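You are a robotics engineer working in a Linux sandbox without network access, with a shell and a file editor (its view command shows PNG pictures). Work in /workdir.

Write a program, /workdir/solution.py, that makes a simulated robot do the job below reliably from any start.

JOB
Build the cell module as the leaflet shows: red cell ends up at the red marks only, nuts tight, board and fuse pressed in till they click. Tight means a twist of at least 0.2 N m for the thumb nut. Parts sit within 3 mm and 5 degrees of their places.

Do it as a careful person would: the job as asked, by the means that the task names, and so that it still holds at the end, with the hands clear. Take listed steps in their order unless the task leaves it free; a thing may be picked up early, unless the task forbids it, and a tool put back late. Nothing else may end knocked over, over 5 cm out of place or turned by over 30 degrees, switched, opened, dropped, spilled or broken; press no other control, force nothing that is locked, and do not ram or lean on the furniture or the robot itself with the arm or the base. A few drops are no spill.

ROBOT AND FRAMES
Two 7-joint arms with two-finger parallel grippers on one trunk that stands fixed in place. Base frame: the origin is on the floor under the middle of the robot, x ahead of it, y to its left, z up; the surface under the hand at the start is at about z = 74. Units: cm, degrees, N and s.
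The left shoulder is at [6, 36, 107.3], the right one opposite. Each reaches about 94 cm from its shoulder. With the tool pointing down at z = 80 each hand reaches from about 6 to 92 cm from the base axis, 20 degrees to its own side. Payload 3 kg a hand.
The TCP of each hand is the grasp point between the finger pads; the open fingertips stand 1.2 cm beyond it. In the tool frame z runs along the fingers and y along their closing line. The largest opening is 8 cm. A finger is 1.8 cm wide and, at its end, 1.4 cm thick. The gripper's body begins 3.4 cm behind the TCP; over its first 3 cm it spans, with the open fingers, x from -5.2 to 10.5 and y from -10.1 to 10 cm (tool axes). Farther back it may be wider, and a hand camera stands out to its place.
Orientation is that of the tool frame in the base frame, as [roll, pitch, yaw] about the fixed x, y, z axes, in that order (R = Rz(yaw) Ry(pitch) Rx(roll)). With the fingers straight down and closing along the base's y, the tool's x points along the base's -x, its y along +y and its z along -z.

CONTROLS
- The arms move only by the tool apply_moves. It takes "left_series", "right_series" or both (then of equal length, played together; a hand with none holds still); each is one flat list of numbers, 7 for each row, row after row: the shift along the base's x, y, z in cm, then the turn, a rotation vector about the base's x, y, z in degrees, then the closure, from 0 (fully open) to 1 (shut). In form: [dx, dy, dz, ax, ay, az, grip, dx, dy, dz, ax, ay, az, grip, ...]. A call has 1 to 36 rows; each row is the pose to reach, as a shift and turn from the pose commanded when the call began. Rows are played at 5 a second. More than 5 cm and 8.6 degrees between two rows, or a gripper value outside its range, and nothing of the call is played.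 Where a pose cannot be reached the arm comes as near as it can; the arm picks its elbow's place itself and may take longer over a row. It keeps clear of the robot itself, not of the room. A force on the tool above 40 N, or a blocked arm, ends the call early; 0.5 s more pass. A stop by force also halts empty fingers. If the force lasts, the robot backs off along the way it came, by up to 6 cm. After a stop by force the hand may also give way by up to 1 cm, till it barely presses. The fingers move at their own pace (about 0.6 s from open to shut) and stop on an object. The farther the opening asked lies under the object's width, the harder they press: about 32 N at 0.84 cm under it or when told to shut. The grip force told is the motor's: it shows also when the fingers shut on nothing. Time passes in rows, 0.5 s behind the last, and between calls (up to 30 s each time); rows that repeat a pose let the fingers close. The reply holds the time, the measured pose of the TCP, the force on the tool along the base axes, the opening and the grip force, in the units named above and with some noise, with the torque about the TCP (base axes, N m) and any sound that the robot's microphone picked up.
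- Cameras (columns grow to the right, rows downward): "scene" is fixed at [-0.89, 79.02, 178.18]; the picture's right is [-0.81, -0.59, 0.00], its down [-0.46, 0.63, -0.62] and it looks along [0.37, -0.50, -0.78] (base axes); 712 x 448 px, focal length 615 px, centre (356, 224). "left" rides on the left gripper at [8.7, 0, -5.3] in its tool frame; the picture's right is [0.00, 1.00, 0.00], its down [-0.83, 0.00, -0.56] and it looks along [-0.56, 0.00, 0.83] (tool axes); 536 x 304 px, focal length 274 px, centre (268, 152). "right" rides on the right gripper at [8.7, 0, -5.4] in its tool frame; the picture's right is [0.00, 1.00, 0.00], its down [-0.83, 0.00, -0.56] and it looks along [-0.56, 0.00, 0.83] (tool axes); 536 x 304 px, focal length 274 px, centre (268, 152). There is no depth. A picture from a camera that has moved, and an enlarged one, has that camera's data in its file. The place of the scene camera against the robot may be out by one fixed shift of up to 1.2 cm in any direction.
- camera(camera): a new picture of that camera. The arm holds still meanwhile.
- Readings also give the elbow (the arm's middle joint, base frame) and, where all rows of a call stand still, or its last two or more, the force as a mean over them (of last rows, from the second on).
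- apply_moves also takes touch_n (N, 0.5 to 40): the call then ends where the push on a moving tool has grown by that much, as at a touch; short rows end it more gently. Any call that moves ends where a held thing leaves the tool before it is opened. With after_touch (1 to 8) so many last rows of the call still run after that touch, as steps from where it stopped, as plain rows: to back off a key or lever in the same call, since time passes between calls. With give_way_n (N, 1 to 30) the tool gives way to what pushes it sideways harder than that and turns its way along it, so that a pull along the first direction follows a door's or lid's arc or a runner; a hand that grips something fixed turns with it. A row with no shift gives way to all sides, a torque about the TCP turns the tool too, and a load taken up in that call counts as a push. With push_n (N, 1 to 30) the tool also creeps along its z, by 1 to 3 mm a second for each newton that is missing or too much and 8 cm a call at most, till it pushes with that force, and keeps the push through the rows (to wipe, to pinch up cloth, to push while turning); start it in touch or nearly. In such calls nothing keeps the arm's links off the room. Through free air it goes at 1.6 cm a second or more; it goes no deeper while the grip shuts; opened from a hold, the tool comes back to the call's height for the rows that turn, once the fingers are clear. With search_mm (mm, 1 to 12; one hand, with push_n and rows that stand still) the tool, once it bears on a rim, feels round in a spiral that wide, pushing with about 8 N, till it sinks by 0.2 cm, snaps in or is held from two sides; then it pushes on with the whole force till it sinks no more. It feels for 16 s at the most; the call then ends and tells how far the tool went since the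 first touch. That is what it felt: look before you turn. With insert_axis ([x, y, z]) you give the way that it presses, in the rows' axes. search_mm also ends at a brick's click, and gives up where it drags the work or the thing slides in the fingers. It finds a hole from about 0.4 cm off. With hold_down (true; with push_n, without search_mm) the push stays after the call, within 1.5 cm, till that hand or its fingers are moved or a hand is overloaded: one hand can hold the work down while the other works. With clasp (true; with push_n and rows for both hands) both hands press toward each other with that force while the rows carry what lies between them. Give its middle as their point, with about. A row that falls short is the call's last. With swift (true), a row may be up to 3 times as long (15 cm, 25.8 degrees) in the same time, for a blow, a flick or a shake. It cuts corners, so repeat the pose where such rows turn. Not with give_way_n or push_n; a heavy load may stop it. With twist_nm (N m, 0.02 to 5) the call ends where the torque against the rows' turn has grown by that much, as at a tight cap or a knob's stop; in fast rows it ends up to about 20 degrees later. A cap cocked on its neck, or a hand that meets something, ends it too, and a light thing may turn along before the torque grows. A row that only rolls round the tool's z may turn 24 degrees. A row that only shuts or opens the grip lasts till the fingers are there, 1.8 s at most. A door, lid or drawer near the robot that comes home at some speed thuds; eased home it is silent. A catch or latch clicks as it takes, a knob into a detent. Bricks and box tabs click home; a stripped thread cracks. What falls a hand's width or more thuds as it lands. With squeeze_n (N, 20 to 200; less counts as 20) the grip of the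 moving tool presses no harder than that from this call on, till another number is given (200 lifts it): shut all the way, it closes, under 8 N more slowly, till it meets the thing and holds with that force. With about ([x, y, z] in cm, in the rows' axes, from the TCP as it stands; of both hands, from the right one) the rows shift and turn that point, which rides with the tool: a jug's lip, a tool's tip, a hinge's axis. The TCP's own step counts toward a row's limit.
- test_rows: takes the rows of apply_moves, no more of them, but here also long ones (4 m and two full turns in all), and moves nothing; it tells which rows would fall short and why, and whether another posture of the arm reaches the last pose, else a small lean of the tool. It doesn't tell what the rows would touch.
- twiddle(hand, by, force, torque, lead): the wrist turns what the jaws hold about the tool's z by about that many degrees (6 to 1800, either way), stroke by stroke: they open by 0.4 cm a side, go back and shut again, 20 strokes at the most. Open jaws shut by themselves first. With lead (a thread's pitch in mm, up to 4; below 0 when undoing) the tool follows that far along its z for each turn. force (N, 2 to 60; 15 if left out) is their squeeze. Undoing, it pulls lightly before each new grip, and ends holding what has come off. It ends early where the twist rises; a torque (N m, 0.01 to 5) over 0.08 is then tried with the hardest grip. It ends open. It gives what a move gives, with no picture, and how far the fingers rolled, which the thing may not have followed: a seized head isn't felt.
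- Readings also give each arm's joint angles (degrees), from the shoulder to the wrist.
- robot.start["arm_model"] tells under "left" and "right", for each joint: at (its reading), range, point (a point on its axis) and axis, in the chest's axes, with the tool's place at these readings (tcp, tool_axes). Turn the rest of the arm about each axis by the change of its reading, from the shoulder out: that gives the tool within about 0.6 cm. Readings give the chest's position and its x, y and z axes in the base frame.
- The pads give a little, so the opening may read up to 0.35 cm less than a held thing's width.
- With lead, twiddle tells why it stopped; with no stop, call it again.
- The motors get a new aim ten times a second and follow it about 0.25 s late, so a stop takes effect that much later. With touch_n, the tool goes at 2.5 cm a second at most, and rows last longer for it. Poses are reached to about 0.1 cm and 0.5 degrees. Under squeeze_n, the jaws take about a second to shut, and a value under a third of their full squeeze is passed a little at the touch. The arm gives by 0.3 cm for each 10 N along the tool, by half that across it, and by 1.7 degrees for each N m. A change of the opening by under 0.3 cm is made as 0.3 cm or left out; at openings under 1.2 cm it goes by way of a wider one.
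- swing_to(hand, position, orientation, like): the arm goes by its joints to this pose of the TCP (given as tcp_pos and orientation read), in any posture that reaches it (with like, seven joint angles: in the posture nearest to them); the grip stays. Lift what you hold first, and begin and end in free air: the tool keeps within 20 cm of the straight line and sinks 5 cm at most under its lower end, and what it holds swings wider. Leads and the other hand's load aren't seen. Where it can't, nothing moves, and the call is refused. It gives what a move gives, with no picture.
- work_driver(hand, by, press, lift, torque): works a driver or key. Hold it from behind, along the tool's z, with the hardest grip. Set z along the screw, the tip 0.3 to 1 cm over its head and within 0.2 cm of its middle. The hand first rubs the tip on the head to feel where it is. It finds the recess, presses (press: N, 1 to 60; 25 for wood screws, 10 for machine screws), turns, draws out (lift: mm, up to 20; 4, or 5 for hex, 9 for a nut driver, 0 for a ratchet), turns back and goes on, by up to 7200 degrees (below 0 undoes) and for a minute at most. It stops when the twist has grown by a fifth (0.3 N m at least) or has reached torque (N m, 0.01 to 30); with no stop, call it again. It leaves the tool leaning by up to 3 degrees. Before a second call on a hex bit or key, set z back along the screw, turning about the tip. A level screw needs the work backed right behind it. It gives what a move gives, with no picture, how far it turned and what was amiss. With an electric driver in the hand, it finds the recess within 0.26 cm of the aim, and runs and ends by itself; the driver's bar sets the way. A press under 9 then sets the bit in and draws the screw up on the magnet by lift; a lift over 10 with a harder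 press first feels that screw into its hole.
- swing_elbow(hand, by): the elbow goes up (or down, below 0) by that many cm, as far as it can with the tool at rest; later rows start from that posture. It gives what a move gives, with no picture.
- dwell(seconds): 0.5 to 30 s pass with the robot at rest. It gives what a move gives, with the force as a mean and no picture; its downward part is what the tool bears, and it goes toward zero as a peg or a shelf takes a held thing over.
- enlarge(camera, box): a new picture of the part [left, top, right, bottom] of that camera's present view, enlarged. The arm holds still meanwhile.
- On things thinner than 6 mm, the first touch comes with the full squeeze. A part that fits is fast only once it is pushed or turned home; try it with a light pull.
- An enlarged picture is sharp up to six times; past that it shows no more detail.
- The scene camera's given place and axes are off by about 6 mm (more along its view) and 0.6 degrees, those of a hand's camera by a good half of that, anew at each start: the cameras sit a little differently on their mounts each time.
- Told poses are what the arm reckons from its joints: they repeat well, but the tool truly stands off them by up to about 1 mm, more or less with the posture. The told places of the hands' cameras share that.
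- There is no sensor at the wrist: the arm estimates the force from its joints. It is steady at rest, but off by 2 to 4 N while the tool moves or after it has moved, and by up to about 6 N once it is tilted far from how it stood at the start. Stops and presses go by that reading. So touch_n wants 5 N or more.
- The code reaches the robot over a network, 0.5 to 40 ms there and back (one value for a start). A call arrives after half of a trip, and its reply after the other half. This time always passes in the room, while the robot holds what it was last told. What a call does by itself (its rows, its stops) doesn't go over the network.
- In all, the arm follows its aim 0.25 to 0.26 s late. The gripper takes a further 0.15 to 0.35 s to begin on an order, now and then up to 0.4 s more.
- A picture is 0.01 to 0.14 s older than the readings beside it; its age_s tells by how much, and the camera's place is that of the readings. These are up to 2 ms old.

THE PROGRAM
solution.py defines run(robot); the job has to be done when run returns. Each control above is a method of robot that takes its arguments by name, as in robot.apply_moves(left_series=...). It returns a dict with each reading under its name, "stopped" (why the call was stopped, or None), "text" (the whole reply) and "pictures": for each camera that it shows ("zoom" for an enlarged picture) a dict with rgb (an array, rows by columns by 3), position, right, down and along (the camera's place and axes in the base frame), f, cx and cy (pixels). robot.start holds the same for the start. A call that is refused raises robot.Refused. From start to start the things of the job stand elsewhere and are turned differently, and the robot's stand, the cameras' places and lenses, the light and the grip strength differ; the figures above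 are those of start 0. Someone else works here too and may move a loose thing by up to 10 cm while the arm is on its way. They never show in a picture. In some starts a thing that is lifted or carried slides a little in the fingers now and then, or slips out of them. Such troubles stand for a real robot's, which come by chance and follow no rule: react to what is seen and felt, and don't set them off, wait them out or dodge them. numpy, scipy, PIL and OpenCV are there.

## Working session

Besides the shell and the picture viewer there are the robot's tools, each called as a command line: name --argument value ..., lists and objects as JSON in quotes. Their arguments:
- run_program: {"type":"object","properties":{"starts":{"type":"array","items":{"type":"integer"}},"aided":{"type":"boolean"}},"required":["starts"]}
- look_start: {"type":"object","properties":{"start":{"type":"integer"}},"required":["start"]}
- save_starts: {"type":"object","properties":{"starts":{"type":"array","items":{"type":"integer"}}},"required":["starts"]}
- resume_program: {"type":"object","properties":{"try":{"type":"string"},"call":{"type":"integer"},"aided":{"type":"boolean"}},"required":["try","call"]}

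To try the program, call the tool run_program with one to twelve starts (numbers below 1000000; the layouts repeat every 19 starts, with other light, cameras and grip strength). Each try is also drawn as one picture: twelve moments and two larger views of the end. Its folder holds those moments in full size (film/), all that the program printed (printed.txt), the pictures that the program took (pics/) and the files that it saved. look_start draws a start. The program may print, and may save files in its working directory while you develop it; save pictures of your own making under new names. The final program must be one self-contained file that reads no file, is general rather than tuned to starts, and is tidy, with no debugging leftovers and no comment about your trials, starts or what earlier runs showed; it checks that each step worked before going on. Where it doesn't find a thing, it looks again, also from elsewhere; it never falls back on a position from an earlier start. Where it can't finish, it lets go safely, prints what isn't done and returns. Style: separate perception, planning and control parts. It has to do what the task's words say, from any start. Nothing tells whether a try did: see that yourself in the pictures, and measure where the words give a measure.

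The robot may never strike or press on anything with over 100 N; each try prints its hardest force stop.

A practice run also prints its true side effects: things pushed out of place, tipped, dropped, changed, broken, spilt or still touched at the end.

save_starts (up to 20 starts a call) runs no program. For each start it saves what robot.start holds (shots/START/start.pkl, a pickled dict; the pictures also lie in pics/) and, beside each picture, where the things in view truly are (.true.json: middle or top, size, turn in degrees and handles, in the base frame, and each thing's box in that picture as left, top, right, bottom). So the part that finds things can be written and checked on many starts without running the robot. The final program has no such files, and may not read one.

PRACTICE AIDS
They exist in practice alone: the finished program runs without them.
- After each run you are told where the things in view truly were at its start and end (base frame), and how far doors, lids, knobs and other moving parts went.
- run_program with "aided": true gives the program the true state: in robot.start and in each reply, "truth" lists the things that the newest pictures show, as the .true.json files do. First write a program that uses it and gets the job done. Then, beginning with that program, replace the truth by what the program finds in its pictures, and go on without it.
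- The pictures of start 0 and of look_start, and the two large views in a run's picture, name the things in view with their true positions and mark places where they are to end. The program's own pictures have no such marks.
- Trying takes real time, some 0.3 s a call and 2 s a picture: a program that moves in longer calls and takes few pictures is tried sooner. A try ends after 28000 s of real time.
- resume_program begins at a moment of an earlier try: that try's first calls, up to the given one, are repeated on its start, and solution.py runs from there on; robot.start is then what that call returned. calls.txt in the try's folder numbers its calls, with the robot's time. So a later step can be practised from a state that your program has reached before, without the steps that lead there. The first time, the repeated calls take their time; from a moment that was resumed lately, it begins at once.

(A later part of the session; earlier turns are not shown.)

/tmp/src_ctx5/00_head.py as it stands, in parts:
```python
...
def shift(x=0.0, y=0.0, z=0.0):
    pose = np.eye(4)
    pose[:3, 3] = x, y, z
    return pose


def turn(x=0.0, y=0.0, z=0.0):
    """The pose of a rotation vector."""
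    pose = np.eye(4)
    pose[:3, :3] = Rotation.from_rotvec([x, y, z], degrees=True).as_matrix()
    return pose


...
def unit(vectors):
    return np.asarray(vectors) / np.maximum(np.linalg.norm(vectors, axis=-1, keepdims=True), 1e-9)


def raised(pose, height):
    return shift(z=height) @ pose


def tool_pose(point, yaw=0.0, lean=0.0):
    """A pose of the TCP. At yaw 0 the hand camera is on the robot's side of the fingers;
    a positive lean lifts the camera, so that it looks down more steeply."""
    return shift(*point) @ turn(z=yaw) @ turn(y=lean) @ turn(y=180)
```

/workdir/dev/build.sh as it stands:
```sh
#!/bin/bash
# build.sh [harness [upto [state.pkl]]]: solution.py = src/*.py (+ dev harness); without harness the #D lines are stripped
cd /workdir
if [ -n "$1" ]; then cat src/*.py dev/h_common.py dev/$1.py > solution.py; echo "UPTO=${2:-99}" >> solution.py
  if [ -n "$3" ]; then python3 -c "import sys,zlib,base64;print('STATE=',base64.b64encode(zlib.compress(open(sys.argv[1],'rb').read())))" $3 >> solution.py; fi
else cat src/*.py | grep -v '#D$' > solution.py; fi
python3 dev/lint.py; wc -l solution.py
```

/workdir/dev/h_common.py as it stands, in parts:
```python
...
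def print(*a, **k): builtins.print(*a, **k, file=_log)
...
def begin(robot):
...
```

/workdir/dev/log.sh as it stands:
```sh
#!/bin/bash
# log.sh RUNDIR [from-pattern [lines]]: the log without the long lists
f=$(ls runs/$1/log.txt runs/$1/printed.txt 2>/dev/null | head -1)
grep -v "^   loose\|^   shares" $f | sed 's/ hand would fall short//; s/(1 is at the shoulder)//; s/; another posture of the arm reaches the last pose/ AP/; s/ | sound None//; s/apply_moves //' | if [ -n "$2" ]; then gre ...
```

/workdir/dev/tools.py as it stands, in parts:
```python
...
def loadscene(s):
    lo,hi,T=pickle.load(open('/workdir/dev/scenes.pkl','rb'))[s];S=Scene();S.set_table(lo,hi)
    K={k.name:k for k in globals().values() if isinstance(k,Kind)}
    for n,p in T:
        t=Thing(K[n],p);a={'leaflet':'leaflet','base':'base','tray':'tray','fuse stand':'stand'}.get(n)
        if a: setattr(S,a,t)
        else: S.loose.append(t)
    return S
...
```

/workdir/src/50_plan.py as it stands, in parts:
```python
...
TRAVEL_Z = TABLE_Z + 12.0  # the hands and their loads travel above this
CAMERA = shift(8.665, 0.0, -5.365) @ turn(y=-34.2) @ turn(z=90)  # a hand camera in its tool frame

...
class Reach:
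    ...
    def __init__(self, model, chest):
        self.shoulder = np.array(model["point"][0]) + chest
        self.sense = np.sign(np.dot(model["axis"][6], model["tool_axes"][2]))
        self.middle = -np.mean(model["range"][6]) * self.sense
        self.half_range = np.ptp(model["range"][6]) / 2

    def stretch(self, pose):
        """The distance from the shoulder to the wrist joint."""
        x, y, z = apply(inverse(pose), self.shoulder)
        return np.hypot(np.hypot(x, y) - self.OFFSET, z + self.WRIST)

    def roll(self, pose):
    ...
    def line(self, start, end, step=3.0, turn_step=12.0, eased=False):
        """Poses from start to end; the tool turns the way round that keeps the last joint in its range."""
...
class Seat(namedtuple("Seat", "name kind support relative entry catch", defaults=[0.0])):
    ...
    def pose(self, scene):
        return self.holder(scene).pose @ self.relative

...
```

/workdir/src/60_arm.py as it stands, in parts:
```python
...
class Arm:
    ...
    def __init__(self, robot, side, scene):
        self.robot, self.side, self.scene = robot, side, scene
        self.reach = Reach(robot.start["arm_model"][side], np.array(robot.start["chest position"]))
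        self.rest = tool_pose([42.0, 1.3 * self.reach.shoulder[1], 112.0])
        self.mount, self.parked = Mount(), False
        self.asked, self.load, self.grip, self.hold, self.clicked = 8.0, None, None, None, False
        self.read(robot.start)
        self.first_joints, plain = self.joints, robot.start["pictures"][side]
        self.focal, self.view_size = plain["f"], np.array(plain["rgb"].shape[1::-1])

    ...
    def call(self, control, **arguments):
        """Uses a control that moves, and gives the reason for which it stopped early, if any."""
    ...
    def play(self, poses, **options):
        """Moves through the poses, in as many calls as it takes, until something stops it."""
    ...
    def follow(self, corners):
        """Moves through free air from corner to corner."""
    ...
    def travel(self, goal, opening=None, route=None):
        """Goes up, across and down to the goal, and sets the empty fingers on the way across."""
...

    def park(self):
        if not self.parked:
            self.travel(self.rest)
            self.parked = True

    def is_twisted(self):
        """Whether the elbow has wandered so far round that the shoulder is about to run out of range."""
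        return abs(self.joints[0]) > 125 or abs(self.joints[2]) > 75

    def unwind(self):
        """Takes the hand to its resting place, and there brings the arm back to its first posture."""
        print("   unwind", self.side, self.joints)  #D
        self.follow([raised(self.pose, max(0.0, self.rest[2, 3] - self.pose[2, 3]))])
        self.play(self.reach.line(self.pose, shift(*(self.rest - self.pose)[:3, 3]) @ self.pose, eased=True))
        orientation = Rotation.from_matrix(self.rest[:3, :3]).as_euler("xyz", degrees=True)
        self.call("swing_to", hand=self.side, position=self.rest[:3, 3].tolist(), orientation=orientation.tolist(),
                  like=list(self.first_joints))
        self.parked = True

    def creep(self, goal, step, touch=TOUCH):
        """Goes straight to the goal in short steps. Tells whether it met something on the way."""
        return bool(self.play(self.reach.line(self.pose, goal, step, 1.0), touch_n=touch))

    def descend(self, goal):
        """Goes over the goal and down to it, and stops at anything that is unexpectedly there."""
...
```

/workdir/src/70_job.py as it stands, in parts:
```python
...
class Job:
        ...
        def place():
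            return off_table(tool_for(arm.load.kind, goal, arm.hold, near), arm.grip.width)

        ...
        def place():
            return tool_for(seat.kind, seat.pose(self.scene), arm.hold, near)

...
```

run_program --starts '[0,3,4,6,7,8,10,11,12,15,17,18]' --aided true

```text
start 0: the program ran to its end; ended at 538 s after 437 calls; force stops 0; side effects: none; picture: runs/036_start0/film.png
truly, at the start (base frame, cm): battery base middle [49.6, 2.6, 79.4], turned -89.0 degrees; battery cell middle [46.5, 31.2, 77.9], turned 103.0 degrees; battery cell middle [37.7, 25.0, 77.9], turned 150.0 degrees; battery cell middle [52.3, 28.4, 77.9], turned -163.0 degrees; battery cell middle [41.7, 30.0, 77.9], turned -116.0 degrees; battery cell middle [30.2, 31.5, 77.5], turned -127.0 degrees; battery cell middle [48.3, 23.4, 77.9], turned -22.0 degrees; battery cell middle [36.3, 12.3, 77.5], turned -6.0 degrees; battery cell middle [50.5, 36.2, 77.9], turned 72.0 degrees; battery cell middle [38.6, 21.1, 77.9], turned 119.0 degrees; battery cell middle [54.9, 17.2, 75.0], turned -169.0 degrees; battery cell middle [42.6, 26.1, 77.9], turned -147.0 degrees; battery cell middle [36.8, 28.9, 77.9], turned -100.0 degrees; battery cell middle [45.6, 35.1, 77.9], turned -53.0 degrees; long contact strip middle [30.3, -1.7, 74.7], turned -97.0 degrees; clamp bar middle [44.9, -22.1, 75.0], turned -89.0 degrees
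truly, at the end (base frame, cm): battery base middle [49.6, 2.6, 79.4], turned -89.0 degrees; battery cell middle [47.5, 5.1, 78.2], turned 74.0 degrees; battery cell middle [37.7, 25.0, 77.9], turned 150.0 degrees; battery cell middle [47.7, -4.8, 78.2], turned 152.0 degrees; battery cell middle [51.6, -2.3, 78.2], turned -146.0 degrees; battery cell middle [42.1, -46.8, 77.5], turned 113.0 degrees; battery cell middle [47.7, -2.4, 78.2], turned -52.0 degrees; battery cell middle [47.7, 0.1, 78.2], turned -5.0 degrees; battery cell middle [47.5, 9.9, 78.2], turned 58.0 degrees; battery cell middle [47.6, 7.5, 78.2], turned 104.0 degrees; battery cell middle [54.9, 17.2, 75.0], turned -169.0 degrees; battery cell middle [47.6, 2.5, 78.2], turned -176.0 degrees; battery cell middle [51.6, 0.2, 78.2], turned -129.0 degrees; battery cell middle [51.6, 2.6, 78.2], turned -82.0 degrees; long contact strip middle [30.3, -1.7, 74.7], turned -97.0 degrees; clamp bar middle [44.9, -22.1, 75.0], turned -89.0 degrees
END call 437 real 397 recoveries 7 ['cell 3 of the short row']

start 3: the program ran to its end; ended at 955 s after 693 calls; force stops 0; side effects: none; picture: runs/036_start3/film.png
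truly, at the start (base frame, cm): battery base middle [50.6, -13.8, 79.4], turned 83.0 degrees; battery cell middle [47.5, 14.0, 77.9], turned 90.0 degrees; battery cell middle [37.5, 10.0, 77.9], turned 137.0 degrees; battery cell middle [59.9, 12.2, 75.0], turned 92.0 degrees; battery cell middle [42.5, 14.0, 77.9], turned -129.0 degrees; battery cell middle [31.2, 19.1, 77.5], turned -4.0 degrees; battery cell middle [47.5, 6.0, 77.9], turned -35.0 degrees; battery cell middle [42.5, 6.0, 77.9], turned 12.0 degrees; battery cell middle [42.5, 27.0, 77.5], turned -7.0 degrees; battery cell middle [37.5, 6.0, 77.9], turned 106.0 degrees; battery cell middle [51.1, 1.1, 77.5], turned -9.0 degrees; battery cell middle [42.5, 10.0, 77.9], turned -160.0 degrees; battery cell middle [37.5, 14.0, 77.9], turned -113.0 degrees; battery cell middle [47.5, 18.0, 77.9], turned -66.0 degrees; long contact strip middle [34.6, -24.9, 74.7], turned -122.0 degrees; short contact strip middle [33.6, -44.4, 74.7], turned -105.0 degrees
truly, at the end (base frame, cm): battery base middle [50.6, -13.8, 79.4], turned 83.0 degrees; battery cell middle [52.3, -16.5, 78.2], turned 69.0 degrees; battery cell middle [49.3, -8.7, 78.2], turned 131.0 degrees; battery cell middle [49.0, -11.1, 78.2], turned -92.0 degrees; battery cell middle [48.1, -18.6, 78.2], turned -151.0 degrees; battery cell middle [48.5, -16.1, 78.2], turned -26.0 degrees; battery cell middle [52.6, -14.1, 78.2], turned -41.0 degrees; battery cell middle [51.6, -21.4, 78.2], turned 5.0 degrees; battery cell middle [47.9, -21.1, 78.2], turned -43.0 degrees; battery cell middle [52.0, -19.0, 78.2], turned 99.0 degrees; battery cell middle [53.5, -6.7, 78.2], turned 14.0 degrees; battery cell middle [53.2, -9.2, 78.2],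 turned -167.0 degrees; battery cell middle [52.9, -11.6, 78.2], turned -120.0 degrees; battery cell middle [48.7, -13.6, 78.2], turned -88.0 degrees; long contact strip middle [34.6, -24.9, 74.7], turned -122.0 degrees; short contact strip middle [33.6, -44.4, 74.7], turned -105.0 degrees
END call 693 real 644 recoveries 7 ['blue strip']

start 4: the program ran to its end; ended at 1724 s after 953 calls; force stops 0; side effects: none; picture: runs/036_start4/film.png
truly, at the start (base frame, cm): battery base middle [65.0, -2.4, 79.4], turned -86.0 degrees; battery cell middle [58.2, 27.6, 77.9], turned 97.0 degrees; battery cell middle [48.8, 22.3, 77.9], turned 144.0 degrees; battery cell middle [63.7, 24.2, 77.9], turned -169.0 degrees; battery cell middle [53.2, 26.9, 77.9], turned -122.0 degrees; battery cell middle [47.8, 30.3, 77.9], turned -75.0 degrees; battery cell middle [59.2, 19.6, 77.9], turned -28.0 degrees; battery cell middle [51.4, 9.9, 77.5], turned 143.0 degrees; battery cell middle [77.1, 31.4, 77.5], turned -56.0 degrees; battery cell middle [49.3, 18.4, 77.9], turned 113.0 degrees; battery cell middle [64.2, 20.3, 77.9], turned 160.0 degrees; battery cell middle [53.7, 23.0, 77.9], turned -153.0 degrees; battery cell middle [48.3, 26.3, 77.9], turned -106.0 degrees; battery cell middle [57.7, 31.5, 77.9], turned -59.0 degrees; long contact strip middle [43.9, -15.6, 74.7], turned -92.0 degrees; short contact strip middle [54.0, -27.7, 74.7], turned 109.0 degrees
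truly, at the end (base frame, cm): battery base middle [64.8, -2.4, 79.4], turned -87.0 degrees; battery cell middle [63.1, -5.0, 78.2], turned 71.0 degrees; battery cell middle [62.6, 2.4, 78.2], turned 133.0 degrees; battery cell middle [63.4, -9.9, 78.2], turned 165.0 degrees; battery cell middle [67.0, -7.2, 78.2], turned -148.0 degrees; battery cell middle [62.5, 4.9, 78.2], turned -101.0 degrees; battery cell middle [66.5, 2.7, 78.2], turned -39.0 degrees; battery cell middle [66.9, -4.8, 78.2], turned 130.0 degrees; battery cell middle [66.7, 0.1, 78.2], turned -78.0 degrees; battery cell middle [62.9, -2.6, 78.2], turned 102.0 degrees; battery cell middle [62.7, 0.0, 78.2], turned 148.0 degrees; battery cell middle [63.2, -7.5, 78.2], turned -179.0 degrees; battery cell middle [66.4, 5.1, 78.2], turned 168.0 degrees; battery cell middle [66.8, -2.4, 78.2], turned -79.0 degrees; long contact strip middle [62.9, -2.5, 81.9], turned -87.0 degrees; short contact strip middle [66.8, -1.1, 81.8], turned 93.0 degrees
END call 953 real 1115 recoveries 4 []

start 6: the program ran to its end; ended at 1640 s after 933 calls; force stops 0; side effects: none; picture: runs/036_start6/film.png
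truly, at the start (base frame, cm): battery base middle [55.1, -6.0, 79.4], turned 6.0 degrees; battery cell middle [62.5, 29.0, 77.9], turned 90.0 degrees; battery cell middle [52.5, 25.0, 77.9], turned 137.0 degrees; battery cell middle [67.5, 25.0, 77.9], turned -176.0 degrees; battery cell middle [57.5, 29.0, 77.9], turned -129.0 degrees; battery cell middle [54.8, 39.5, 77.5], turned 161.0 degrees; battery cell middle [62.5, 21.0, 77.9], turned -35.0 degrees; battery cell middle [57.5, 21.0, 77.9], turned 12.0 degrees; battery cell middle [73.9, 35.5, 77.5], turned -115.0 degrees; battery cell middle [52.5, 21.0, 77.9], turned 106.0 degrees; battery cell middle [64.7, 7.2, 77.5], turned -76.0 degrees; battery cell middle [57.5, 25.0, 77.9], turned -160.0 degrees; battery cell middle [44.6, 23.1, 77.5], turned 163.0 degrees; battery cell middle [62.5, 33.0, 77.9], turned -66.0 degrees; long contact strip middle [49.7, -23.2, 74.7], turned -106.0 degrees; short contact strip middle [62.0, -42.0, 74.7], turned -3.0 degrees
truly, at the end (base frame, cm): battery base middle [54.9, -6.1, 79.4], turned 5.0 degrees; battery cell middle [47.3, -4.9, 78.2], turned 174.0 degrees; battery cell middle [59.6, -3.7, 78.2], turned 145.0 degrees; battery cell middle [62.4, -7.3, 78.2], turned 174.0 degrees; battery cell middle [47.7, -8.6, 78.2], turned 107.0 degrees; battery cell middle [60.0, -7.5, 78.2], turned -44.0 degrees; battery cell middle [57.5, -7.8, 78.2], turned -29.0 degrees; battery cell middle [57.1, -4.0, 78.2], turned -141.0 degrees; battery cell middle [50.1, -8.4, 78.2], turned 66.0 degrees; battery cell middle [55.0, -8.0, 78.2], turned 160.0 degrees; battery cell middle [52.6, -8.2, 78.2], turned 124.0 degrees; long contact strip middle [55.1, -7.9, 81.9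], turned 5.0 degrees; clamp bar middle [54.8, -6.0, 83.6], turned 5.0 degrees; thumb nut middle [65.1, -5.1, 84.1], turned -42.0 degrees; thumb nut middle [44.7, -7.0, 84.2], turned 79.0 degrees; protection board middle [52.9, -6.2, 84.4], turned 5.0 degrees
END call 933 real 1019 recoveries 9 ['fuse']

start 7: the program ran to its end; ended at 1296 s after 724 calls; force stops 0; side effects: none; picture: runs/036_start7/film.png
truly, at the start (base frame, cm): battery base middle [62.2, -0.9, 79.4], turned -109.0 degrees; battery cell middle [62.2, 30.6, 77.9], turned 95.0 degrees; battery cell middle [52.6, 25.7, 77.9], turned 142.0 degrees; battery cell middle [67.5, 27.0, 77.9], turned -171.0 degrees; battery cell middle [57.2, 30.2, 77.9], turned -124.0 degrees; battery cell middle [45.4, 23.2, 77.5], turned -165.0 degrees; battery cell middle [62.9, 22.6, 77.9], turned -30.0 degrees; battery cell middle [58.9, 16.1, 77.5], turned -46.0 degrees; battery cell middle [66.8, 35.0, 77.9], turned 64.0 degrees; battery cell middle [52.9, 21.8, 77.9], turned 111.0 degrees; battery cell middle [66.8, 15.3, 77.5], turned 127.0 degrees; battery cell middle [57.5, 26.2, 77.9], turned -155.0 degrees; battery cell middle [45.2, 28.3, 77.5], turned 112.0 degrees; battery cell middle [61.8, 34.6, 77.9], turned -61.0 degrees; long contact strip middle [45.7, -31.1, 74.7], turned -88.0 degrees; short contact strip middle [52.3, -27.9, 74.7], turned 88.0 degrees
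truly, at the end (base frame, cm): battery base middle [62.2, -1.2, 79.4], turned -109.0 degrees; battery cell middle [66.4, 5.1, 78.2], turned 76.0 degrees; battery cell middle [61.2, 1.7, 78.2], turned 171.0 degrees; battery cell middle [59.6, -3.0, 78.2], turned 175.0 degrees; battery cell middle [60.3, -0.7, 78.2], turned -49.0 degrees; battery cell middle [58.0, -7.7, 78.2], turned -65.0 degrees; battery cell middle [58.8, -5.3, 78.2], turned 87.0 degrees; battery cell middle [61.9, 4.0, 78.2], turned -173.0 degrees; battery cell middle [62.7, 6.4, 78.2], turned 107.0 degrees; battery cell middle [62.5, -6.5, 78.2], turned -96.0 degrees; long contact strip middle [60.4, -0.6, 81.9], turned -109.0 degrees; short contact strip middle [64.5, -0.7, 81.9], turned 71.0 degrees; clamp bar middle [62.3, -1.3, 83.6], turned -108.0 degrees; thumb nut middle [59.0, -10.9, 84.1], turned 158.0 degrees; thumb nut middle [65.4, 8.4, 84.3], turned -179.0 degrees; protection board middle [62.9, 0.6, 84.4], turned -108.0 degrees
END call 724 real 876 recoveries 1 []

start 8: the program ran to its end; ended at 1626 s after 938 calls; force stops 0; side effects: none; picture: runs/036_start8/film.png
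truly, at the start (base frame, cm): battery base middle [59.1, -10.1, 79.4], turned 76.0 degrees; battery cell middle [54.9, 20.9, 77.9], turned 83.0 degrees; battery cell middle [44.4, 18.2, 77.9], turned 130.0 degrees; battery cell middle [71.2, 16.3, 77.5], turned 174.0 degrees; battery cell middle [49.9, 21.5, 77.9], turned -136.0 degrees; battery cell middle [45.4, 26.1, 77.9], turned -89.0 degrees; battery cell middle [53.9, 13.0, 77.9], turned -42.0 degrees; battery cell middle [48.7, -0.2, 77.5], turned -171.0 degrees; battery cell middle [75.9, 16.8, 77.5], turned 142.0 degrees; battery cell middle [43.9, 14.2, 77.9], turned 99.0 degrees; battery cell middle [57.4, 6.0, 77.5], turned 142.0 degrees; battery cell middle [49.4, 17.6, 77.9], turned -167.0 degrees; battery cell middle [44.9, 22.1, 77.9], turned -120.0 degrees; battery cell middle [55.4, 24.9, 77.9], turned -73.0 degrees; long contact strip middle [42.0, -19.9, 74.7], turned 76.0 degrees; short contact strip middle [45.0, -35.0, 74.7], turned 6.0 degrees
truly, at the end (base frame, cm): battery base middle [58.8, -10.2, 79.4], turned 75.0 degrees; battery cell middle [56.9, -9.8, 78.2], turned 115.0 degrees; battery cell middle [55.0, -16.9, 78.2], turned 158.0 degrees; battery cell middle [58.2, -5.0, 78.2], turned 31.0 degrees; battery cell middle [56.3, -12.2, 78.2], turned -117.0 degrees; battery cell middle [58.8, -17.9, 78.2], turned 174.0 degrees; battery cell middle [57.6, -7.3, 78.2], turned 162.0 degrees; battery cell middle [59.4, -15.6, 78.2], turned 84.0 degrees; battery cell middle [55.6, -14.5, 78.2], turned -103.0 degrees; long contact strip middle [60.6, -10.7, 81.9], turned 75.0 degrees; short contact strip middle [56.6, -10.9, 81.8], turned 75.0 degrees; clamp bar middle [58.7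, -10.2, 83.6], turned 75.0 degrees; thumb nut middle [56.1, -20.1, 84.2], turned -118.0 degrees; thumb nut middle [61.4, -0.4, 84.1], turned -27.0 degrees; protection board middle [58.2, -12.2, 84.4], turned 75.0 degrees; fuse middle [60.2, -4.8, 85.1], turned 75.0 degrees
END call 938 real 1094 recoveries 4 []

start 10: the program ran to its end; ended at 1424 s after 799 calls; force stops 0; side effects: none; picture: runs/036_start10/film.png
truly, at the start (base frame, cm): battery base middle [56.4, 0.8, 79.4], turned -89.0 degrees; battery cell middle [52.5, 29.0, 77.9], turned 90.0 degrees; battery cell middle [42.5, 25.0, 77.9], turned 137.0 degrees; battery cell middle [65.7, 29.7, 77.5], turned -83.0 degrees; battery cell middle [47.5, 29.0, 77.9], turned -129.0 degrees; battery cell middle [42.5, 33.0, 77.9], turned -82.0 degrees; battery cell middle [52.5, 21.0, 77.9], turned -35.0 degrees; battery cell middle [43.0, 5.5, 77.5], turned -69.0 degrees; battery cell middle [59.0, 38.4, 77.5], turned -173.0 degrees; battery cell middle [42.5, 21.0, 77.9], turned 106.0 degrees; battery cell middle [58.2, 15.3, 77.5], turned 56.0 degrees; battery cell middle [47.5, 25.0, 77.9], turned -160.0 degrees; battery cell middle [42.5, 29.0, 77.9], turned -113.0 degrees; battery cell middle [52.5, 33.0, 77.9], turned -66.0 degrees; long contact strip middle [38.3, -32.0, 74.7], turned 86.0 degrees; short contact strip middle [44.5, -10.9, 74.7], turned -90.0 degrees
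truly, at the end (base frame, cm): battery base middle [56.5, 0.7, 79.4], turned -89.0 degrees; battery cell middle [54.8, -6.7, 78.2], turned 61.0 degrees; battery cell middle [54.6, 3.1, 78.2], turned -111.0 degrees; battery cell middle [58.6, -4.2, 78.2], turned -157.0 degrees; battery cell middle [54.5, 5.6, 78.2], turned -48.0 degrees; battery cell middle [54.7, -1.9, 78.2], turned -67.0 degrees; battery cell middle [54.6, 0.6, 78.2], turned 94.0 degrees; battery cell middle [58.3, 8.2, 78.2], turned 83.0 degrees; battery cell middle [54.7, -4.3, 78.2], turned 170.0 degrees; battery cell middle [54.4, 8.0, 78.2], turned -126.0 degrees; long contact strip middle [54.7, 0.6, 81.9], turned -89.0 degrees; short contact strip middle [58.4, 2.0, 81.8], turned -89.0 degrees; clamp bar middle [56.6, 0.7, 83.6], turned -89.0 degrees; thumb nut middle [56.8, -9.5, 84.1], turned -129.0 degrees; thumb nut middle [56.3, 10.9, 84.2], turned 130.0 degrees; protection board middle [56.6, 2.7, 84.4], turned -89.0 degrees
END call 799 real 978 recoveries 3 []

start 11: the program ran to its end; ended at 914 s after 666 calls; force stops 0; side effects: none; picture: runs/036_start11/film.png
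truly, at the start (base frame, cm): battery base middle [59.1, -5.3, 79.4], turned -92.0 degrees; battery cell middle [65.4, 29.6, 77.5], turned 48.0 degrees; battery cell middle [47.5, 15.0, 77.9], turned 137.0 degrees; battery cell middle [69.6, 17.1, 75.0], turned 90.0 degrees; battery cell middle [52.5, 19.0, 77.9], turned -129.0 degrees; battery cell middle [54.9, 32.5, 77.5], turned -102.0 degrees; battery cell middle [57.5, 11.0, 77.9], turned -35.0 degrees; battery cell middle [52.5, 11.0, 77.9], turned 12.0 degrees; battery cell middle [73.0, 21.4, 77.5], turned -46.0 degrees; battery cell middle [47.5, 11.0, 77.9], turned 106.0 degrees; battery cell middle [62.5, 11.0, 77.9], turned 153.0 degrees; battery cell middle [52.5, 15.0, 77.9], turned -160.0 degrees; battery cell middle [38.8, 18.3, 77.5], turned 73.0 degrees; battery cell middle [57.5, 23.0, 77.9], turned -66.0 degrees; long contact strip middle [45.4, -22.9, 74.7], turned 52.0 degrees; short contact strip middle [46.4, -42.1, 74.7], turned 91.0 degrees
truly, at the end (base frame, cm): battery base middle [59.1, -5.4, 79.4], turned -92.0 degrees; battery cell middle [57.3, 2.1, 78.2], turned 16.0 degrees; battery cell middle [60.9, -10.3, 78.2], turned 121.0 degrees; battery cell middle [61.0, -2.9, 78.2], turned 174.0 degrees; battery cell middle [57.2, -0.4, 78.2], turned -146.0 degrees; battery cell middle [61.0, -7.9, 78.2], turned -133.0 degrees; battery cell middle [57.0, -10.3, 78.2], turned -51.0 degrees; battery cell middle [56.9, -12.7, 78.2], turned -5.0 degrees; battery cell middle [57.2, -2.8, 78.2], turned -77.0 degrees; battery cell middle [61.0, -5.4, 78.2], turned 104.0 degrees; battery cell middle [57.0, -7.8, 78.2], turned 136.0 degrees; battery cell middle [57.2, -5.3, 78.2],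 turned -169.0 degrees; battery cell middle [65.8, 0.6, 75.1], turned -7.0 degrees; battery cell middle [61.1, -0.4, 78.2], turned -83.0 degrees; long contact strip middle [45.4, -22.9, 74.7], turned 52.0 degrees; short contact strip middle [46.4, -42.1, 74.7], turned 91.0 degrees
END call 666 real 672 recoveries 9 ['cell 1 of the short row']

start 12: the program ran to its end; ended at 240 s after 192 calls; force stops 0; side effects: pack cell10 on the floor; picture: runs/036_start12/film.png
truly, at the start (base frame, cm): battery base middle [64.8, -13.6, 79.4], turned -95.0 degrees; battery cell middle [63.3, 14.4, 77.9], turned 87.0 degrees; battery cell middle [53.1, 10.8, 77.9], turned 134.0 degrees; battery cell middle [68.1, 10.1, 77.9], turned -179.0 degrees; battery cell middle [58.3, 14.6, 77.9], turned -132.0 degrees; battery cell middle [52.7, 26.7, 77.5], turned -144.0 degrees; battery cell middle [62.9, 6.4, 77.9], turned -38.0 degrees; battery cell middle [57.9, 6.6, 77.9], turned 9.0 degrees; battery cell middle [73.1, 26.4, 77.5], turned -113.0 degrees; battery cell middle [53.0, 6.8, 77.9], turned 103.0 degrees; battery cell middle [69.8, 0.0, 75.5], turned -150.0 degrees; battery cell middle [58.1, 10.6, 77.9], turned -163.0 degrees; battery cell middle [48.3, 19.5, 77.5], turned -33.0 degrees; battery cell middle [63.5, 18.4, 77.9], turned -69.0 degrees; long contact strip middle [45.2, -42.6, 74.7], turned -81.0 degrees; short contact strip middle [46.3, -24.8, 74.7], turned 134.0 degrees
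truly, at the end (base frame, cm): battery base middle [64.8, -13.6, 79.4], turned -95.0 degrees; battery cell middle [63.3, 14.4, 77.9], turned 87.0 degrees; battery cell middle [53.1, 10.8, 77.9], turned 134.0 degrees; battery cell middle [68.1, 10.1, 77.9], turned -179.0 degrees; battery cell middle [58.3, 14.6, 77.9], turned -132.0 degrees; battery cell middle [52.7, 26.7, 77.5], turned -144.0 degrees; battery cell middle [62.9, 6.4, 77.9], turned -38.0 degrees; battery cell middle [57.9, 6.6, 77.9], turned 9.0 degrees; battery cell middle [73.1, 26.4, 77.5], turned -113.0 degrees; battery cell middle [53.0, 6.8, 77.9], turned 103.0 degrees; battery cell middle [46.1, -45.3, 1.1], turned -88.0 degrees; battery cell middle [58.1, 10.6, 77.9], turned -163.0 degrees; battery cell middle [48.3, 19.5, 77.5], turned -33.0 degrees; battery cell middle [63.5, 18.4, 77.9], turned -69.0 degrees; long contact strip middle [45.2, -42.6, 74.7], turned -81.0 degrees; short contact strip middle [46.3, -24.8, 74.7], turned 134.0 degrees
END call 192 real 222 recoveries 7 ['cell 7 of the long row']

start 15: the program ran to its end; ended at 1439 s after 780 calls; force stops 0; side effects: none; picture: runs/036_start15/film.png
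truly, at the start (base frame, cm): battery base middle [52.0, -6.9, 79.4], turned -93.0 degrees; battery cell middle [49.2, 35.6, 77.5], turned -125.0 degrees; battery cell middle [43.8, 18.2, 77.9], turned 137.0 degrees; battery cell middle [58.8, 18.1, 77.9], turned -176.0 degrees; battery cell middle [48.8, 22.2, 77.9], turned -129.0 degrees; battery cell middle [42.7, 36.7, 77.5], turned 174.0 degrees; battery cell middle [53.7, 14.2, 77.9], turned -35.0 degrees; battery cell middle [48.4, 7.7, 75.4], turned 1.0 degrees; battery cell middle [68.4, 25.6, 77.5], turned 126.0 degrees; battery cell middle [43.7, 14.2, 77.9], turned 106.0 degrees; battery cell middle [65.4, 20.3, 77.5], turned 166.0 degrees; battery cell middle [48.8, 18.2, 77.9], turned -160.0 degrees; battery cell middle [34.5, 15.9, 77.5], turned 146.0 degrees; battery cell middle [53.8, 26.2, 77.9], turned -66.0 degrees; long contact strip middle [37.2, -27.3, 74.7], turned 81.0 degrees; short contact strip middle [45.2, -35.2, 74.7], turned -82.0 degrees
truly, at the end (base frame, cm): battery base middle [51.9, -7.0, 79.4], turned -94.0 degrees; battery cell middle [50.4, 0.5, 78.2], turned -159.0 degrees; battery cell middle [49.4, -14.3, 78.2], turned 149.0 degrees; battery cell middle [49.9, -6.9, 78.2], turned -55.0 degrees; battery cell middle [54.4, 0.2, 78.2], turned 0.0 degrees; battery cell middle [50.1, -4.4, 78.2], turned 93.0 degrees; battery cell middle [49.6, -11.9, 78.2], turned 88.0 degrees; battery cell middle [49.7, -9.4, 78.2], turned 147.0 degrees; battery cell middle [50.3, -2.0, 78.2], turned -179.0 degrees; long contact strip middle [49.9, -6.9, 81.9], turned -94.0 degrees; short contact strip middle [53.9, -5.9, 81.8], turned -95.0 degrees; clamp bar middle [52.0, -7.0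, 83.6], turned -94.0 degrees; thumb nut middle [52.6, 3.2, 84.2], turned -9.0 degrees; thumb nut middle [51.2, -17.2, 84.1], turned -78.0 degrees; protection board middle [52.1, -5.0, 84.4], turned -94.0 degrees; fuse middle [51.6, -12.5, 85.1], turned -94.0 degrees
END call 780 real 966 recoveries 0 []

start 17: the program ran to its end; ended at 512 s after 415 calls; force stops 0; side effects: none; picture: runs/036_start17/film.png
truly, at the start (base frame, cm): battery base middle [55.5, 0.9, 79.4], turned -89.0 degrees; battery cell middle [52.5, 29.0, 77.9], turned 90.0 degrees; battery cell middle [42.5, 25.0, 77.9], turned 137.0 degrees; battery cell middle [57.5, 25.0, 77.9], turned -176.0 degrees; battery cell middle [47.5, 29.0, 77.9], turned -129.0 degrees; battery cell middle [42.5, 33.0, 77.9], turned -82.0 degrees; battery cell middle [52.5, 21.0, 77.9], turned -35.0 degrees; battery cell middle [47.5, 21.0, 77.9], turned 12.0 degrees; battery cell middle [52.3, 39.2, 77.5], turned 83.0 degrees; battery cell middle [42.5, 21.0, 77.9], turned 106.0 degrees; battery cell middle [61.5, 14.3, 75.0], turned -168.0 degrees; battery cell middle [47.5, 25.0, 77.9], turned -160.0 degrees; battery cell middle [36.9, 36.9, 77.5], turned 64.0 degrees; battery cell middle [52.5, 33.0, 77.9], turned -66.0 degrees; long contact strip middle [34.0, -14.8, 74.7], turned -95.0 degrees; short contact strip middle [44.4, -22.1, 74.7], turned -80.0 degrees
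truly, at the end (base frame, cm): battery base middle [55.5, 0.9, 79.4], turned -89.0 degrees; battery cell middle [53.6, -1.7, 78.2], turned 61.0 degrees; battery cell middle [53.5, 5.7, 78.2], turned 124.0 degrees; battery cell middle [53.7, -6.6, 78.2], turned 155.0 degrees; battery cell middle [57.5, -4.1, 78.2], turned -158.0 degrees; battery cell middle [57.5, -1.5, 78.2], turned -111.0 degrees; battery cell middle [53.6, 0.8, 78.2], turned -49.0 degrees; battery cell middle [53.5, 3.4, 78.2], turned -2.0 degrees; battery cell middle [53.5, 8.2, 78.2], turned 54.0 degrees; battery cell middle [53.7, -4.2, 78.2], turned 92.0 degrees; battery cell middle [35.0, 5.0, 75.1], turned -11.0 degrees; battery cell middle [57.4, 5.9, 78.2], turned -174.0 degrees; battery cell middle [57.4, 3.4, 78.2], turned 36.0 degrees; battery cell middle [57.5, 0.9, 78.2], turned -94.0 degrees; long contact strip middle [34.0, -14.8, 74.7], turned -95.0 degrees; short contact strip middle [44.4, -22.1, 74.7], turned -80.0 degrees
END call 415 real 368 recoveries 7 ['cell 1 of the short row']

start 18: the program ran to its end; ended at 1573 s after 828 calls; force stops 0; side effects: none; picture: runs/036_start18/film.png
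truly, at the start (base frame, cm): battery base middle [63.2, -8.8, 79.4], turned -85.0 degrees; battery cell middle [64.3, 18.8, 77.9], turned 91.0 degrees; battery cell middle [54.3, 14.7, 77.9], turned 138.0 degrees; battery cell middle [69.3, 14.9, 77.9], turned -175.0 degrees; battery cell middle [59.3, 18.8, 77.9], turned -128.0 degrees; battery cell middle [46.6, 20.5, 77.5], turned 85.0 degrees; battery cell middle [64.4, 10.8, 77.9], turned -34.0 degrees; battery cell middle [59.1, 4.3, 75.5], turned 176.0 degrees; battery cell middle [82.7, 25.0, 77.5], turned 118.0 degrees; battery cell middle [54.4, 10.7, 77.9], turned 107.0 degrees; battery cell middle [78.7, 16.0, 77.5], turned -112.0 degrees; battery cell middle [59.3, 14.8, 77.9], turned -159.0 degrees; battery cell middle [54.3, 18.7, 77.9], turned -112.0 degrees; battery cell middle [64.2, 22.8, 77.9], turned -65.0 degrees; long contact strip middle [49.0, -30.6, 74.7], turned -173.0 degrees; short contact strip middle [47.5, -42.8, 74.7], turned 92.0 degrees
truly, at the end (base frame, cm): battery base middle [63.1, -8.9, 79.4], turned -86.0 degrees; battery cell middle [61.3, -11.4, 78.2], turned 64.0 degrees; battery cell middle [60.8, -4.1, 78.2], turned 127.0 degrees; battery cell middle [61.6, -16.4, 78.2], turned 158.0 degrees; battery cell middle [65.3, -13.6, 78.2], turned -155.0 degrees; battery cell middle [60.6, -1.6, 78.2], turned 73.0 degrees; battery cell middle [61.1, -9.0, 78.2], turned -46.0 degrees; battery cell middle [64.9, -6.3, 78.2], turned -31.0 degrees; battery cell middle [65.1, -11.2, 78.2], turned 92.0 degrees; battery cell middle [61.5, -14.0, 78.2], turned 96.0 degrees; battery cell middle [64.5, -1.3, 78.2], turned -98.0 degrees; battery cell middle [64.7, -3.8, 78.2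], turned -171.0 degrees; battery cell middle [61.0, -6.6, 78.2], turned -139.0 degrees; battery cell middle [65.0, -8.8, 78.2], turned -92.0 degrees; long contact strip middle [61.2, -9.0, 81.9], turned -86.0 degrees; clamp bar middle [63.2, -8.9, 83.6], turned -86.0 degrees
END call 828 real 1040 recoveries 1 []
```

```bash
cd /workdir; for s in 0 3 4 6 7 8 10 11 12 15 17 18; do echo "-- $s: $(grep -c unwind runs/036_start$s/log.txt) unwinds"; grep -B0 "^Looking\|^==" runs/036_start$s/log.txt | awk '/^== [0-9]/{h=$0} /^Looking/{sub(/Looking again for /,""); split(h,a," "); k=a[2] ": " $0; if(k==p){n++} else {if(p)print "   " p " x" n; p=k;n=1}} END{if(p)print "   " p " x" n}'; done
```

```text
-- 0: 11 unwinds
   10: a way that the robot takes (it found no way there; nothing moved). x8
-- 3: 5 unwinds
   13: the short strip. x8
-- 4: 2 unwinds
   4: the cell, which slipped out of the fingers. x1
   12: the room round the cell. x3
-- 6: 9 unwinds
   3: the cell, which slipped out of the fingers. x1
   10: the cell, which slipped out of the fingers. x1
   19: the clamp bar. x1
   19: a way that the robot takes (it found no way there; nothing moved). x7
-- 7: 0 unwinds
   18: the board, which slipped out of the fingers. x1
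-- 8: 2 unwinds
   8: the cell, which slipped out of the fingers. x1
   12: a way to take the cell. x1
   13: the short strip. x1
-- 10: 0 unwinds
   15: the way of the right arm, which was held up. x1
   15: the clamp bar, which slipped out of the fingers. x1
-- 11: 5 unwinds
   3: the cell, which slipped out of the fingers. x1
   10: the cell, which slipped out of the fingers. x1
   12: a way to take the cell. x8
-- 12: 10 unwinds
   0: a way that the robot takes (it found no way there; nothing moved). x7
-- 15: 0 unwinds
-- 17: 8 unwinds
   12: a way that the robot takes (row 1 steps farther than a row can; nothing moved). x1
   12: the way of the left arm, which was held up. x7
-- 18: 2 unwinds
   13: the short strip. x1
```

```bash
cd /workdir; W=200 dev/log.sh 036_start12 | head -40; grep -m2 "loose" runs/036_start12/log.txt | cut -c1-900
```

```text
  [1]  [2]calibrated right 3 0.94 [0.94 0.95 0.95] [-0.24 -0.19 -0.39  0.13  0.18  0.16] [ 64.76 -13.6   73.97] [-94.44   0.2 ]
  [3]  [4]calibrated left 3 0.92 [0.95 0.95 0.95] [ 0.3  -0.1   0.45 -0.16 -0.02 -0.  ] [ 64.77 -13.58  73.98] [-94.65   0.02]
== 0  cell 7 of the long row call 52 real 101
  strange 0.0  [5]  look cell 3 share 0.77 [ 0.05 -0.08 -0.08] [69.78  0.01 75.46] 82
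  gripped right 2.01 [ 0.   0.  -2.6] (2, 2.08, 180, 0, 15, 12, 0.0, 3.6166666666666667) [-0.06  0.01 -0.  ]
  [6]  hold 0.57 [ 0.05 -0.04  0.16] [-0.05 -0.64 -0.31]
  strange 4.0Looking again for a thing that was moved.
== recover 1 call 75
   unwind right [-140.7, 48.8, 135.7, 141.1, -32.3, 79.8, 13.0]
Looking again for a way that the robot takes (it found no way there; nothing moved).
== recover 2 call 91
   unwind right [-140.3, 48.7, 135.2, 140.8, -32.2, 80.1, 12.5]
Looking again for a way that the robot takes (it found no way there; nothing moved).
== recover 3 call 110
   unwind left [29.2, -42.4, -37.7, 141.6, -24.9, 75.7, 6.3]
   unwind right [-140.2, 48.7, 135.2, 140.7, -32.2, 80.2, 12.5]
Looking again for a way that the robot takes (it found no way there; nothing moved).
== recover 4 call 118
   unwind right [-140.5, 48.7, 135.5, 141.0, -32.7, 79.9, 13.2]
Looking again for a way that the robot takes (it found no way there; nothing moved).
== recover 5 call 134
   unwind right [-140.2, 48.8, 135.1, 140.8, -32.3, 80.2, 13.0]
Looking again for a way that the robot takes (it found no way there; nothing moved).
== recover 6 call 153
   unwind left [-0.7, -33.6, -13.6, 142.9, -8.0, 70.1, -9.5]
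   unwind right [-140.1, 48.9, 135.1, 140.8, -32.4, 80.2, 13.1]
Looking again for a way that the robot takes (it found no way there; nothing moved).
== recover 7 call 161
   unwind right [-140.2, 49.3, 135.2, 141.1, -32.8, 79.9, 12.8]
Looking again for a way that the robot takes (it found no way there; nothing moved).
   unwind right [-140.1, 49.1, 135.3, 140.9, -33.0, 80.2, 13.0]
   call 185 STOP  | sound thud
Could not find a way that the robot takes (it found no way there; nothing moved).
```

```bash
cd /workdir; cat > dev/jl.py <<'E'
import sys,re,numpy as np
def load(run):
    out=[]
    for l in open(f'/workdir/runs/{run}/joints.txt'):
        n,name,side=l.split()[:3];v=[np.array(eval(x)) for x in re.findall(r'\[.*?\]',l)]
        out.append((int(n),name,side,*v))
    return out
def swivel(side,E,P,O):
    from scipy.spatial.transform import Rotation as R
    S=np.array([6,36 if side=='left' else -36,107.3]);M=R.from_euler('xyz',O,degrees=True).as_matrix()
    W=P-20.7*M[:,2];d=S-W;d-=M[:,2]*(d@M[:,2]);W=W+8.8*d/np.linalg.norm(d)
    a=(W-S)/np.linalg.norm(W-S);up=np.array([0,0,1.])-a*a[2];up/=np.linalg.norm(up);e=E-S
    return np.degrees(np.arctan2(e@np.cross(up,a),e@up))
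if __name__=='__main__':
    for n,name,side,J,E,P,O in load(sys.argv[1]):
        if side==sys.argv[2] and int(sys.argv[3])<=n<=int(sys.argv[4]): print(n,name[:5],np.round(J).astype(int),'sw %.0f'%swivel(side,E,P,O),np.round(P).astype(int),np.round(O).astype(int))
E
python3 dev/jl.py 036_start12 right 0 92; echo; python3 dev/jl.py 036_start0 left 250 330 | awk 'NR%2==0' | head -40
```

```text
5 apply [  7 -11   5 112   5 101  12] sw 1 [ 47 -25 119] [-180  -22  180]
8 apply [ -4 -33 -11 143  -6  70 -11] sw -8 [ 42 -47 112] [ 180    0 -180]
18 apply [ 8 11  4 94  4 98 12] sw -0 [ 58 -24 112] [-180  -24  180]
21 apply [-4 10 -5 96 -3 99 -9] sw 1 [ 58 -45 113] [-180  -24 -180]
24 apply [ -5  35  -4  56   0 105  -8] sw 3 [ 72 -45 113] [-180  -16  180]
27 apply [ 21  25   0 109   0  46  55] sw 0 [ 65 -14  91] [180   0 146]
31 apply [  6  26  16 109 -10  47 -39] sw -8 [ 65 -14  91] [-180    0 -114]
35 apply [ -10   30   33  108  -21   49 -132] sw -17 [ 65 -14  91] [180   0 -14]
39 apply [-37 -34  18 143  10  70 -26] sw 12 [ 42 -47 112] [-180    0  180]
57 apply [  7  55  35  73 -32  62 -58] sw -32 [70  3 87] [180   0 -76]
61 apply [ -8  42  38  95 -24  47 -48] sw -27 [69 -7 89] [-180    8  -95]
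64 apply [ 22  49  25  76 -54  73 -61] sw -22 [68  3 90] [-180  -32  -56]
67 apply [  5  49  34  86 -41  46 -50] sw -29 [70  3 88] [-168    0  -76]
68 apply [  8  57  30  83 -44  39 -48] sw -30 [70  3 79] [-168    0  -76]
69 apply [  9  61  28  81 -45  37 -47] sw -30 [70  3 76] [-168    0  -76]
70 apply [  9  61  28  82 -46  37 -47] sw -29 [70  3 76] [-168    0  -76]
71 apply [  9  59  28  83 -45  38 -47] sw -29 [70  3 77] [-168    0  -76]
73 apply [-20  20  59 141 -19  23 -36] sw -18 [42 -1 88] [179  11 -91]
77 apply [-20  20  59 141 -18  24 -36] sw -18 [42 -1 88] [179  11 -91]
80 apply [-141   49  136  141  -32   80   13] sw -41 [ 42 -47 112] [180   0 180]
89 apply [-141   49  136  141  -32   80   13] sw -41 [ 42 -47 112] [180   0 180]
90 apply [-140   49  135  141  -32   80   13] sw -41 [ 42 -47 112] [180   0 180]

255 apply [ 48 -18 -43 170 -29  27 -27] sw 12 [37 29 87] [-180    0  120]
257 apply [ 64   2 -49 170   9   9 -53] sw -2 [37 29 81] [-180    0  120]
259 apply [ 66  -5 -58 170 -18  13 -34] sw 5 [37 29 83] [-180    0  120]
264 apply [ 76  21 -39 119  18  47 -64] sw -14 [52  0 93] [-179    0   90]
267 apply [ 71  32 -32 119  28  37 -70] sw -19 [52  0 83] [-179    0   90]
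269 apply [ 71  34 -32 119  30  36 -71] sw -20 [52  0 82] [-180   -1   90]
271 apply [ 74  27 -36 120  24  41 -67] sw -18 [52  0 87] [-180   -1   90]
279 apply [ 68  -5 -68 157 -11  25 -51] sw 5 [46 35 87] [180   0 120]
281 apply [ 54  15 -45 154  36  18 -85] sw -13 [46 35 81] [180   0 120]
283 apply [ 59  12 -52 155  28  20 -79] sw -11 [46 35 83] [-180    0  120]
288 apply [ 81  20 -46 123  21  45 -68] sw -16 [52  3 93] [-180    0   90]
291 apply [ 74  31 -36 123  33  36 -76] sw -21 [51  3 83] [-180    1   90]
293 apply [ 73  34 -36 122  36  35 -78] sw -22 [52  3 82] [-179    1   90]
295 apply [ 77  26 -41 123  28  39 -73] sw -19 [52  3 87] [-180    1   90]
313 apply [ 37 -47 -43 141 -31  79  11] sw 38 [ 42  47 112] [-180    0  180]
322 apply [ 50 -25 -41 127 -10  96  16] sw 20 [ 43  33 113] [-180  -24  180]
328 apply [ 35 -46 -42 142 -29  78  10] sw 36 [ 42  47 112] [-180    0  180]
```

```bash
cd /workdir; python3 - <<'E'
import sys;sys.path.insert(0,'/workdir/dev');from ed import *
sub('50','''        self.half_range = np.ptp(model["range"][6]) / 2
''','''        self.half_range = np.ptp(model["range"][6]) / 2
        self.rest = shift(*model["tcp"])
        self.rest[:3, :3] = Rotation.from_matrix(np.transpose(model["tool_axes"])).as_matrix()
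        for point, axis, angle in reversed(list(zip(model["point"], model["axis"], REST_JOINTS - model["at"]))):
            self.rest = shift(*point) @ turn(*angle * unit(axis)) @ shift(*-np.array(point)) @ self.rest
        self.rest = shift(*chest) @ self.rest
''')
sub('50','''CAMERA = shift''','''REST_JOINTS = np.array([-17.0, 0.0, 0.0, 114.0, 0.0, 66.0, -17.0])  # upright upper arm, the hand high and to the side
CAMERA = shift''')
sub('60','''        self.rest = tool_pose([42.0, 1.3 * self.reach.shoulder[1], 112.0])
''','')
sub('60','''        self.first_joints, plain = self.joints, robot.start["pictures"][side]
''','''        plain = robot.start["pictures"][side]
''')
cut('60','    def park(self):','    def creep(','''    def park(self):
        if not self.parked:
            self.travel(self.reach.rest)
            self.unwind()

    def is_twisted(self):
        """Whether the elbow has wandered so far round that the shoulder may run out of range."""
        return abs(self.joints[2]) > 75

    def unwind(self):
        """Takes the hand to its resting place. There the upper arm is stood upright, and then turned back about itself."""
        rest = self.reach.rest
        print("   unwind", self.side, self.joints)  #D
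        self.follow([raised(self.pose, max(0.0, rest[2, 3] - self.pose[2, 3]))])
        self.play(self.reach.line(self.pose, rest, 4.0, 8.0, eased=True))
        wound = np.clip(self.joints[0] - REST_JOINTS[0], -145, 145) * np.array([1, 0, -1, 0, 0, 0, 0])
        for joints in (REST_JOINTS + wound, REST_JOINTS):
            if np.abs(joints - self.joints).max() > 20:
                self.call("swing_to", hand=self.side, position=rest[:3, 3].tolist(), like=joints.tolist(),
                          orientation=Rotation.from_matrix(rest[:3, :3]).as_euler("xyz", degrees=True).tolist())
                print("   swung", self.joints, self.reply["time_s"])  #D
        self.parked = True

''')
E
cat > dev/h3.py <<'E'
def run(robot):
    robot,job,done=begin(robot);a=job.arms[1];print=builtins.print
    print(a.reach.rest,job.arms[0].reach.rest)
    def show(t): builtins.print(t,a.joints,a.pose[:3,3],a.reply['time_s'])
    show('start')
    a.unwind();show('unwind')
E
ls runs/036_start12/state*; dev/build.sh h3 99 runs/036_start12/state0091.pkl
```

```text
runs/036_start12/state0052.pkl
runs/036_start12/state0075.pkl
runs/036_start12/state0091.pkl
runs/036_start12/state0110.pkl
runs/036_start12/state0118.pkl
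runs/036_start12/state0134.pkl
runs/036_start12/state0153.pkl
runs/036_start12/state0161.pkl
runs/036_start12/state0177.pkl
2239 solution.py
```

resume_program --try "036_start12" --call 91 --aided true

```text
start 12: the program ran to its end; ended at 132 s after 3 calls; force stops 0; side effects: pack cell10 is still touched; picture: runs/037_start12/film.png
truly, at the start (base frame, cm): battery base middle [64.8, -13.6, 79.4], turned -95.0 degrees; battery cell middle [63.3, 14.4, 77.9], turned 87.0 degrees; battery cell middle [53.1, 10.8, 77.9], turned 134.0 degrees; battery cell middle [68.1, 10.1, 77.9], turned -179.0 degrees; battery cell middle [58.3, 14.6, 77.9], turned -132.0 degrees; battery cell middle [52.7, 26.7, 77.5], turned -144.0 degrees; battery cell middle [62.9, 6.4, 77.9], turned -38.0 degrees; battery cell middle [57.9, 6.6, 77.9], turned 9.0 degrees; battery cell middle [73.1, 26.4, 77.5], turned -113.0 degrees; battery cell middle [53.0, 6.8, 77.9], turned 103.0 degrees; battery cell middle [69.8, 0.0, 75.5], turned -150.0 degrees; battery cell middle [58.1, 10.6, 77.9], turned -163.0 degrees; battery cell middle [48.3, 19.5, 77.5], turned -33.0 degrees; battery cell middle [63.5, 18.4, 77.9], turned -69.0 degrees; long contact strip middle [45.2, -42.6, 74.7], turned -81.0 degrees; short contact strip middle [46.3, -24.8, 74.7], turned 134.0 degrees
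truly, at the end (base frame, cm): battery base middle [64.8, -13.6, 79.4], turned -95.0 degrees; battery cell middle [63.3, 14.4, 77.9], turned 87.0 degrees; battery cell middle [53.1, 10.8, 77.9], turned 134.0 degrees; battery cell middle [68.1, 10.1, 77.9], turned -179.0 degrees; battery cell middle [58.3, 14.6, 77.9], turned -132.0 degrees; battery cell middle [52.7, 26.7, 77.5], turned -144.0 degrees; battery cell middle [62.9, 6.4, 77.9], turned -38.0 degrees; battery cell middle [57.9, 6.6, 77.9], turned 9.0 degrees; battery cell middle [73.1, 26.4, 77.5], turned -113.0 degrees; battery cell middle [53.0, 6.8, 77.9], turned 103.0 degrees; battery cell middle [56.2, -52.2, 109.8], turned 106.0 degrees; battery cell middle [58.1, 10.6, 77.9], turned -163.0 degrees; battery cell middle [48.3, 19.5, 77.5], turned -33.0 degrees; battery cell middle [63.5, 18.4, 77.9], turned -69.0 degrees; long contact strip middle [45.2, -42.6, 74.7], turned -81.0 degrees; short contact strip middle [46.3, -24.8, 74.7], turned 134.0 degrees
[[ -1.    -0.    -0.    59.07]
 [ -0.     1.    -0.   -52.23]
 [  0.    -0.    -1.   110.12]
 [  0.     0.     0.     1.  ]] [[ -1.     0.     0.    59.08]
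 [  0.     1.    -0.    52.21]
 [ -0.    -0.    -1.   110.12]
 [  0.     0.     0.     1.  ]]
start [-140.5, 48.7, 135.4, 141.0, -32.4, 79.7, 13.0] [ 42.03 -46.78 112.  ] 125.5
unwind [-74.4, 0.1, 57.4, 114.0, 0.2, 66.0, -17.0] [ 59.07 -52.2  110.13] 132.0
```

```bash
cd /workdir; cat runs/037_start12/log.txt; python3 dev/jl.py 037_start12 right 0 999; cat runs/037_start12/calls.txt | tail -4
```

```text
   unwind right [-140.5, 48.7, 135.4, 141.0, -32.4, 79.7, 13.0]
   swung [-74.4, 0.1, 57.4, 114.0, 0.2, 66.0, -17.0] 132.0
92 apply [-140   49  135  141  -32   80   13] sw -41 [ 42 -47 112] [180   0 180]
93 apply [-103   18   92  113  -19   69   -4] sw -21 [ 59 -52 110] [ 180    0 -180]
94 swing [-74   0  57 114   0  66 -17] sw 0 [ 59 -52 110] [180   0 180]
91 125.5 s apply_moves
92 126.2 s apply_moves
93 128.1 s apply_moves
94 132.0 s swing_to
```

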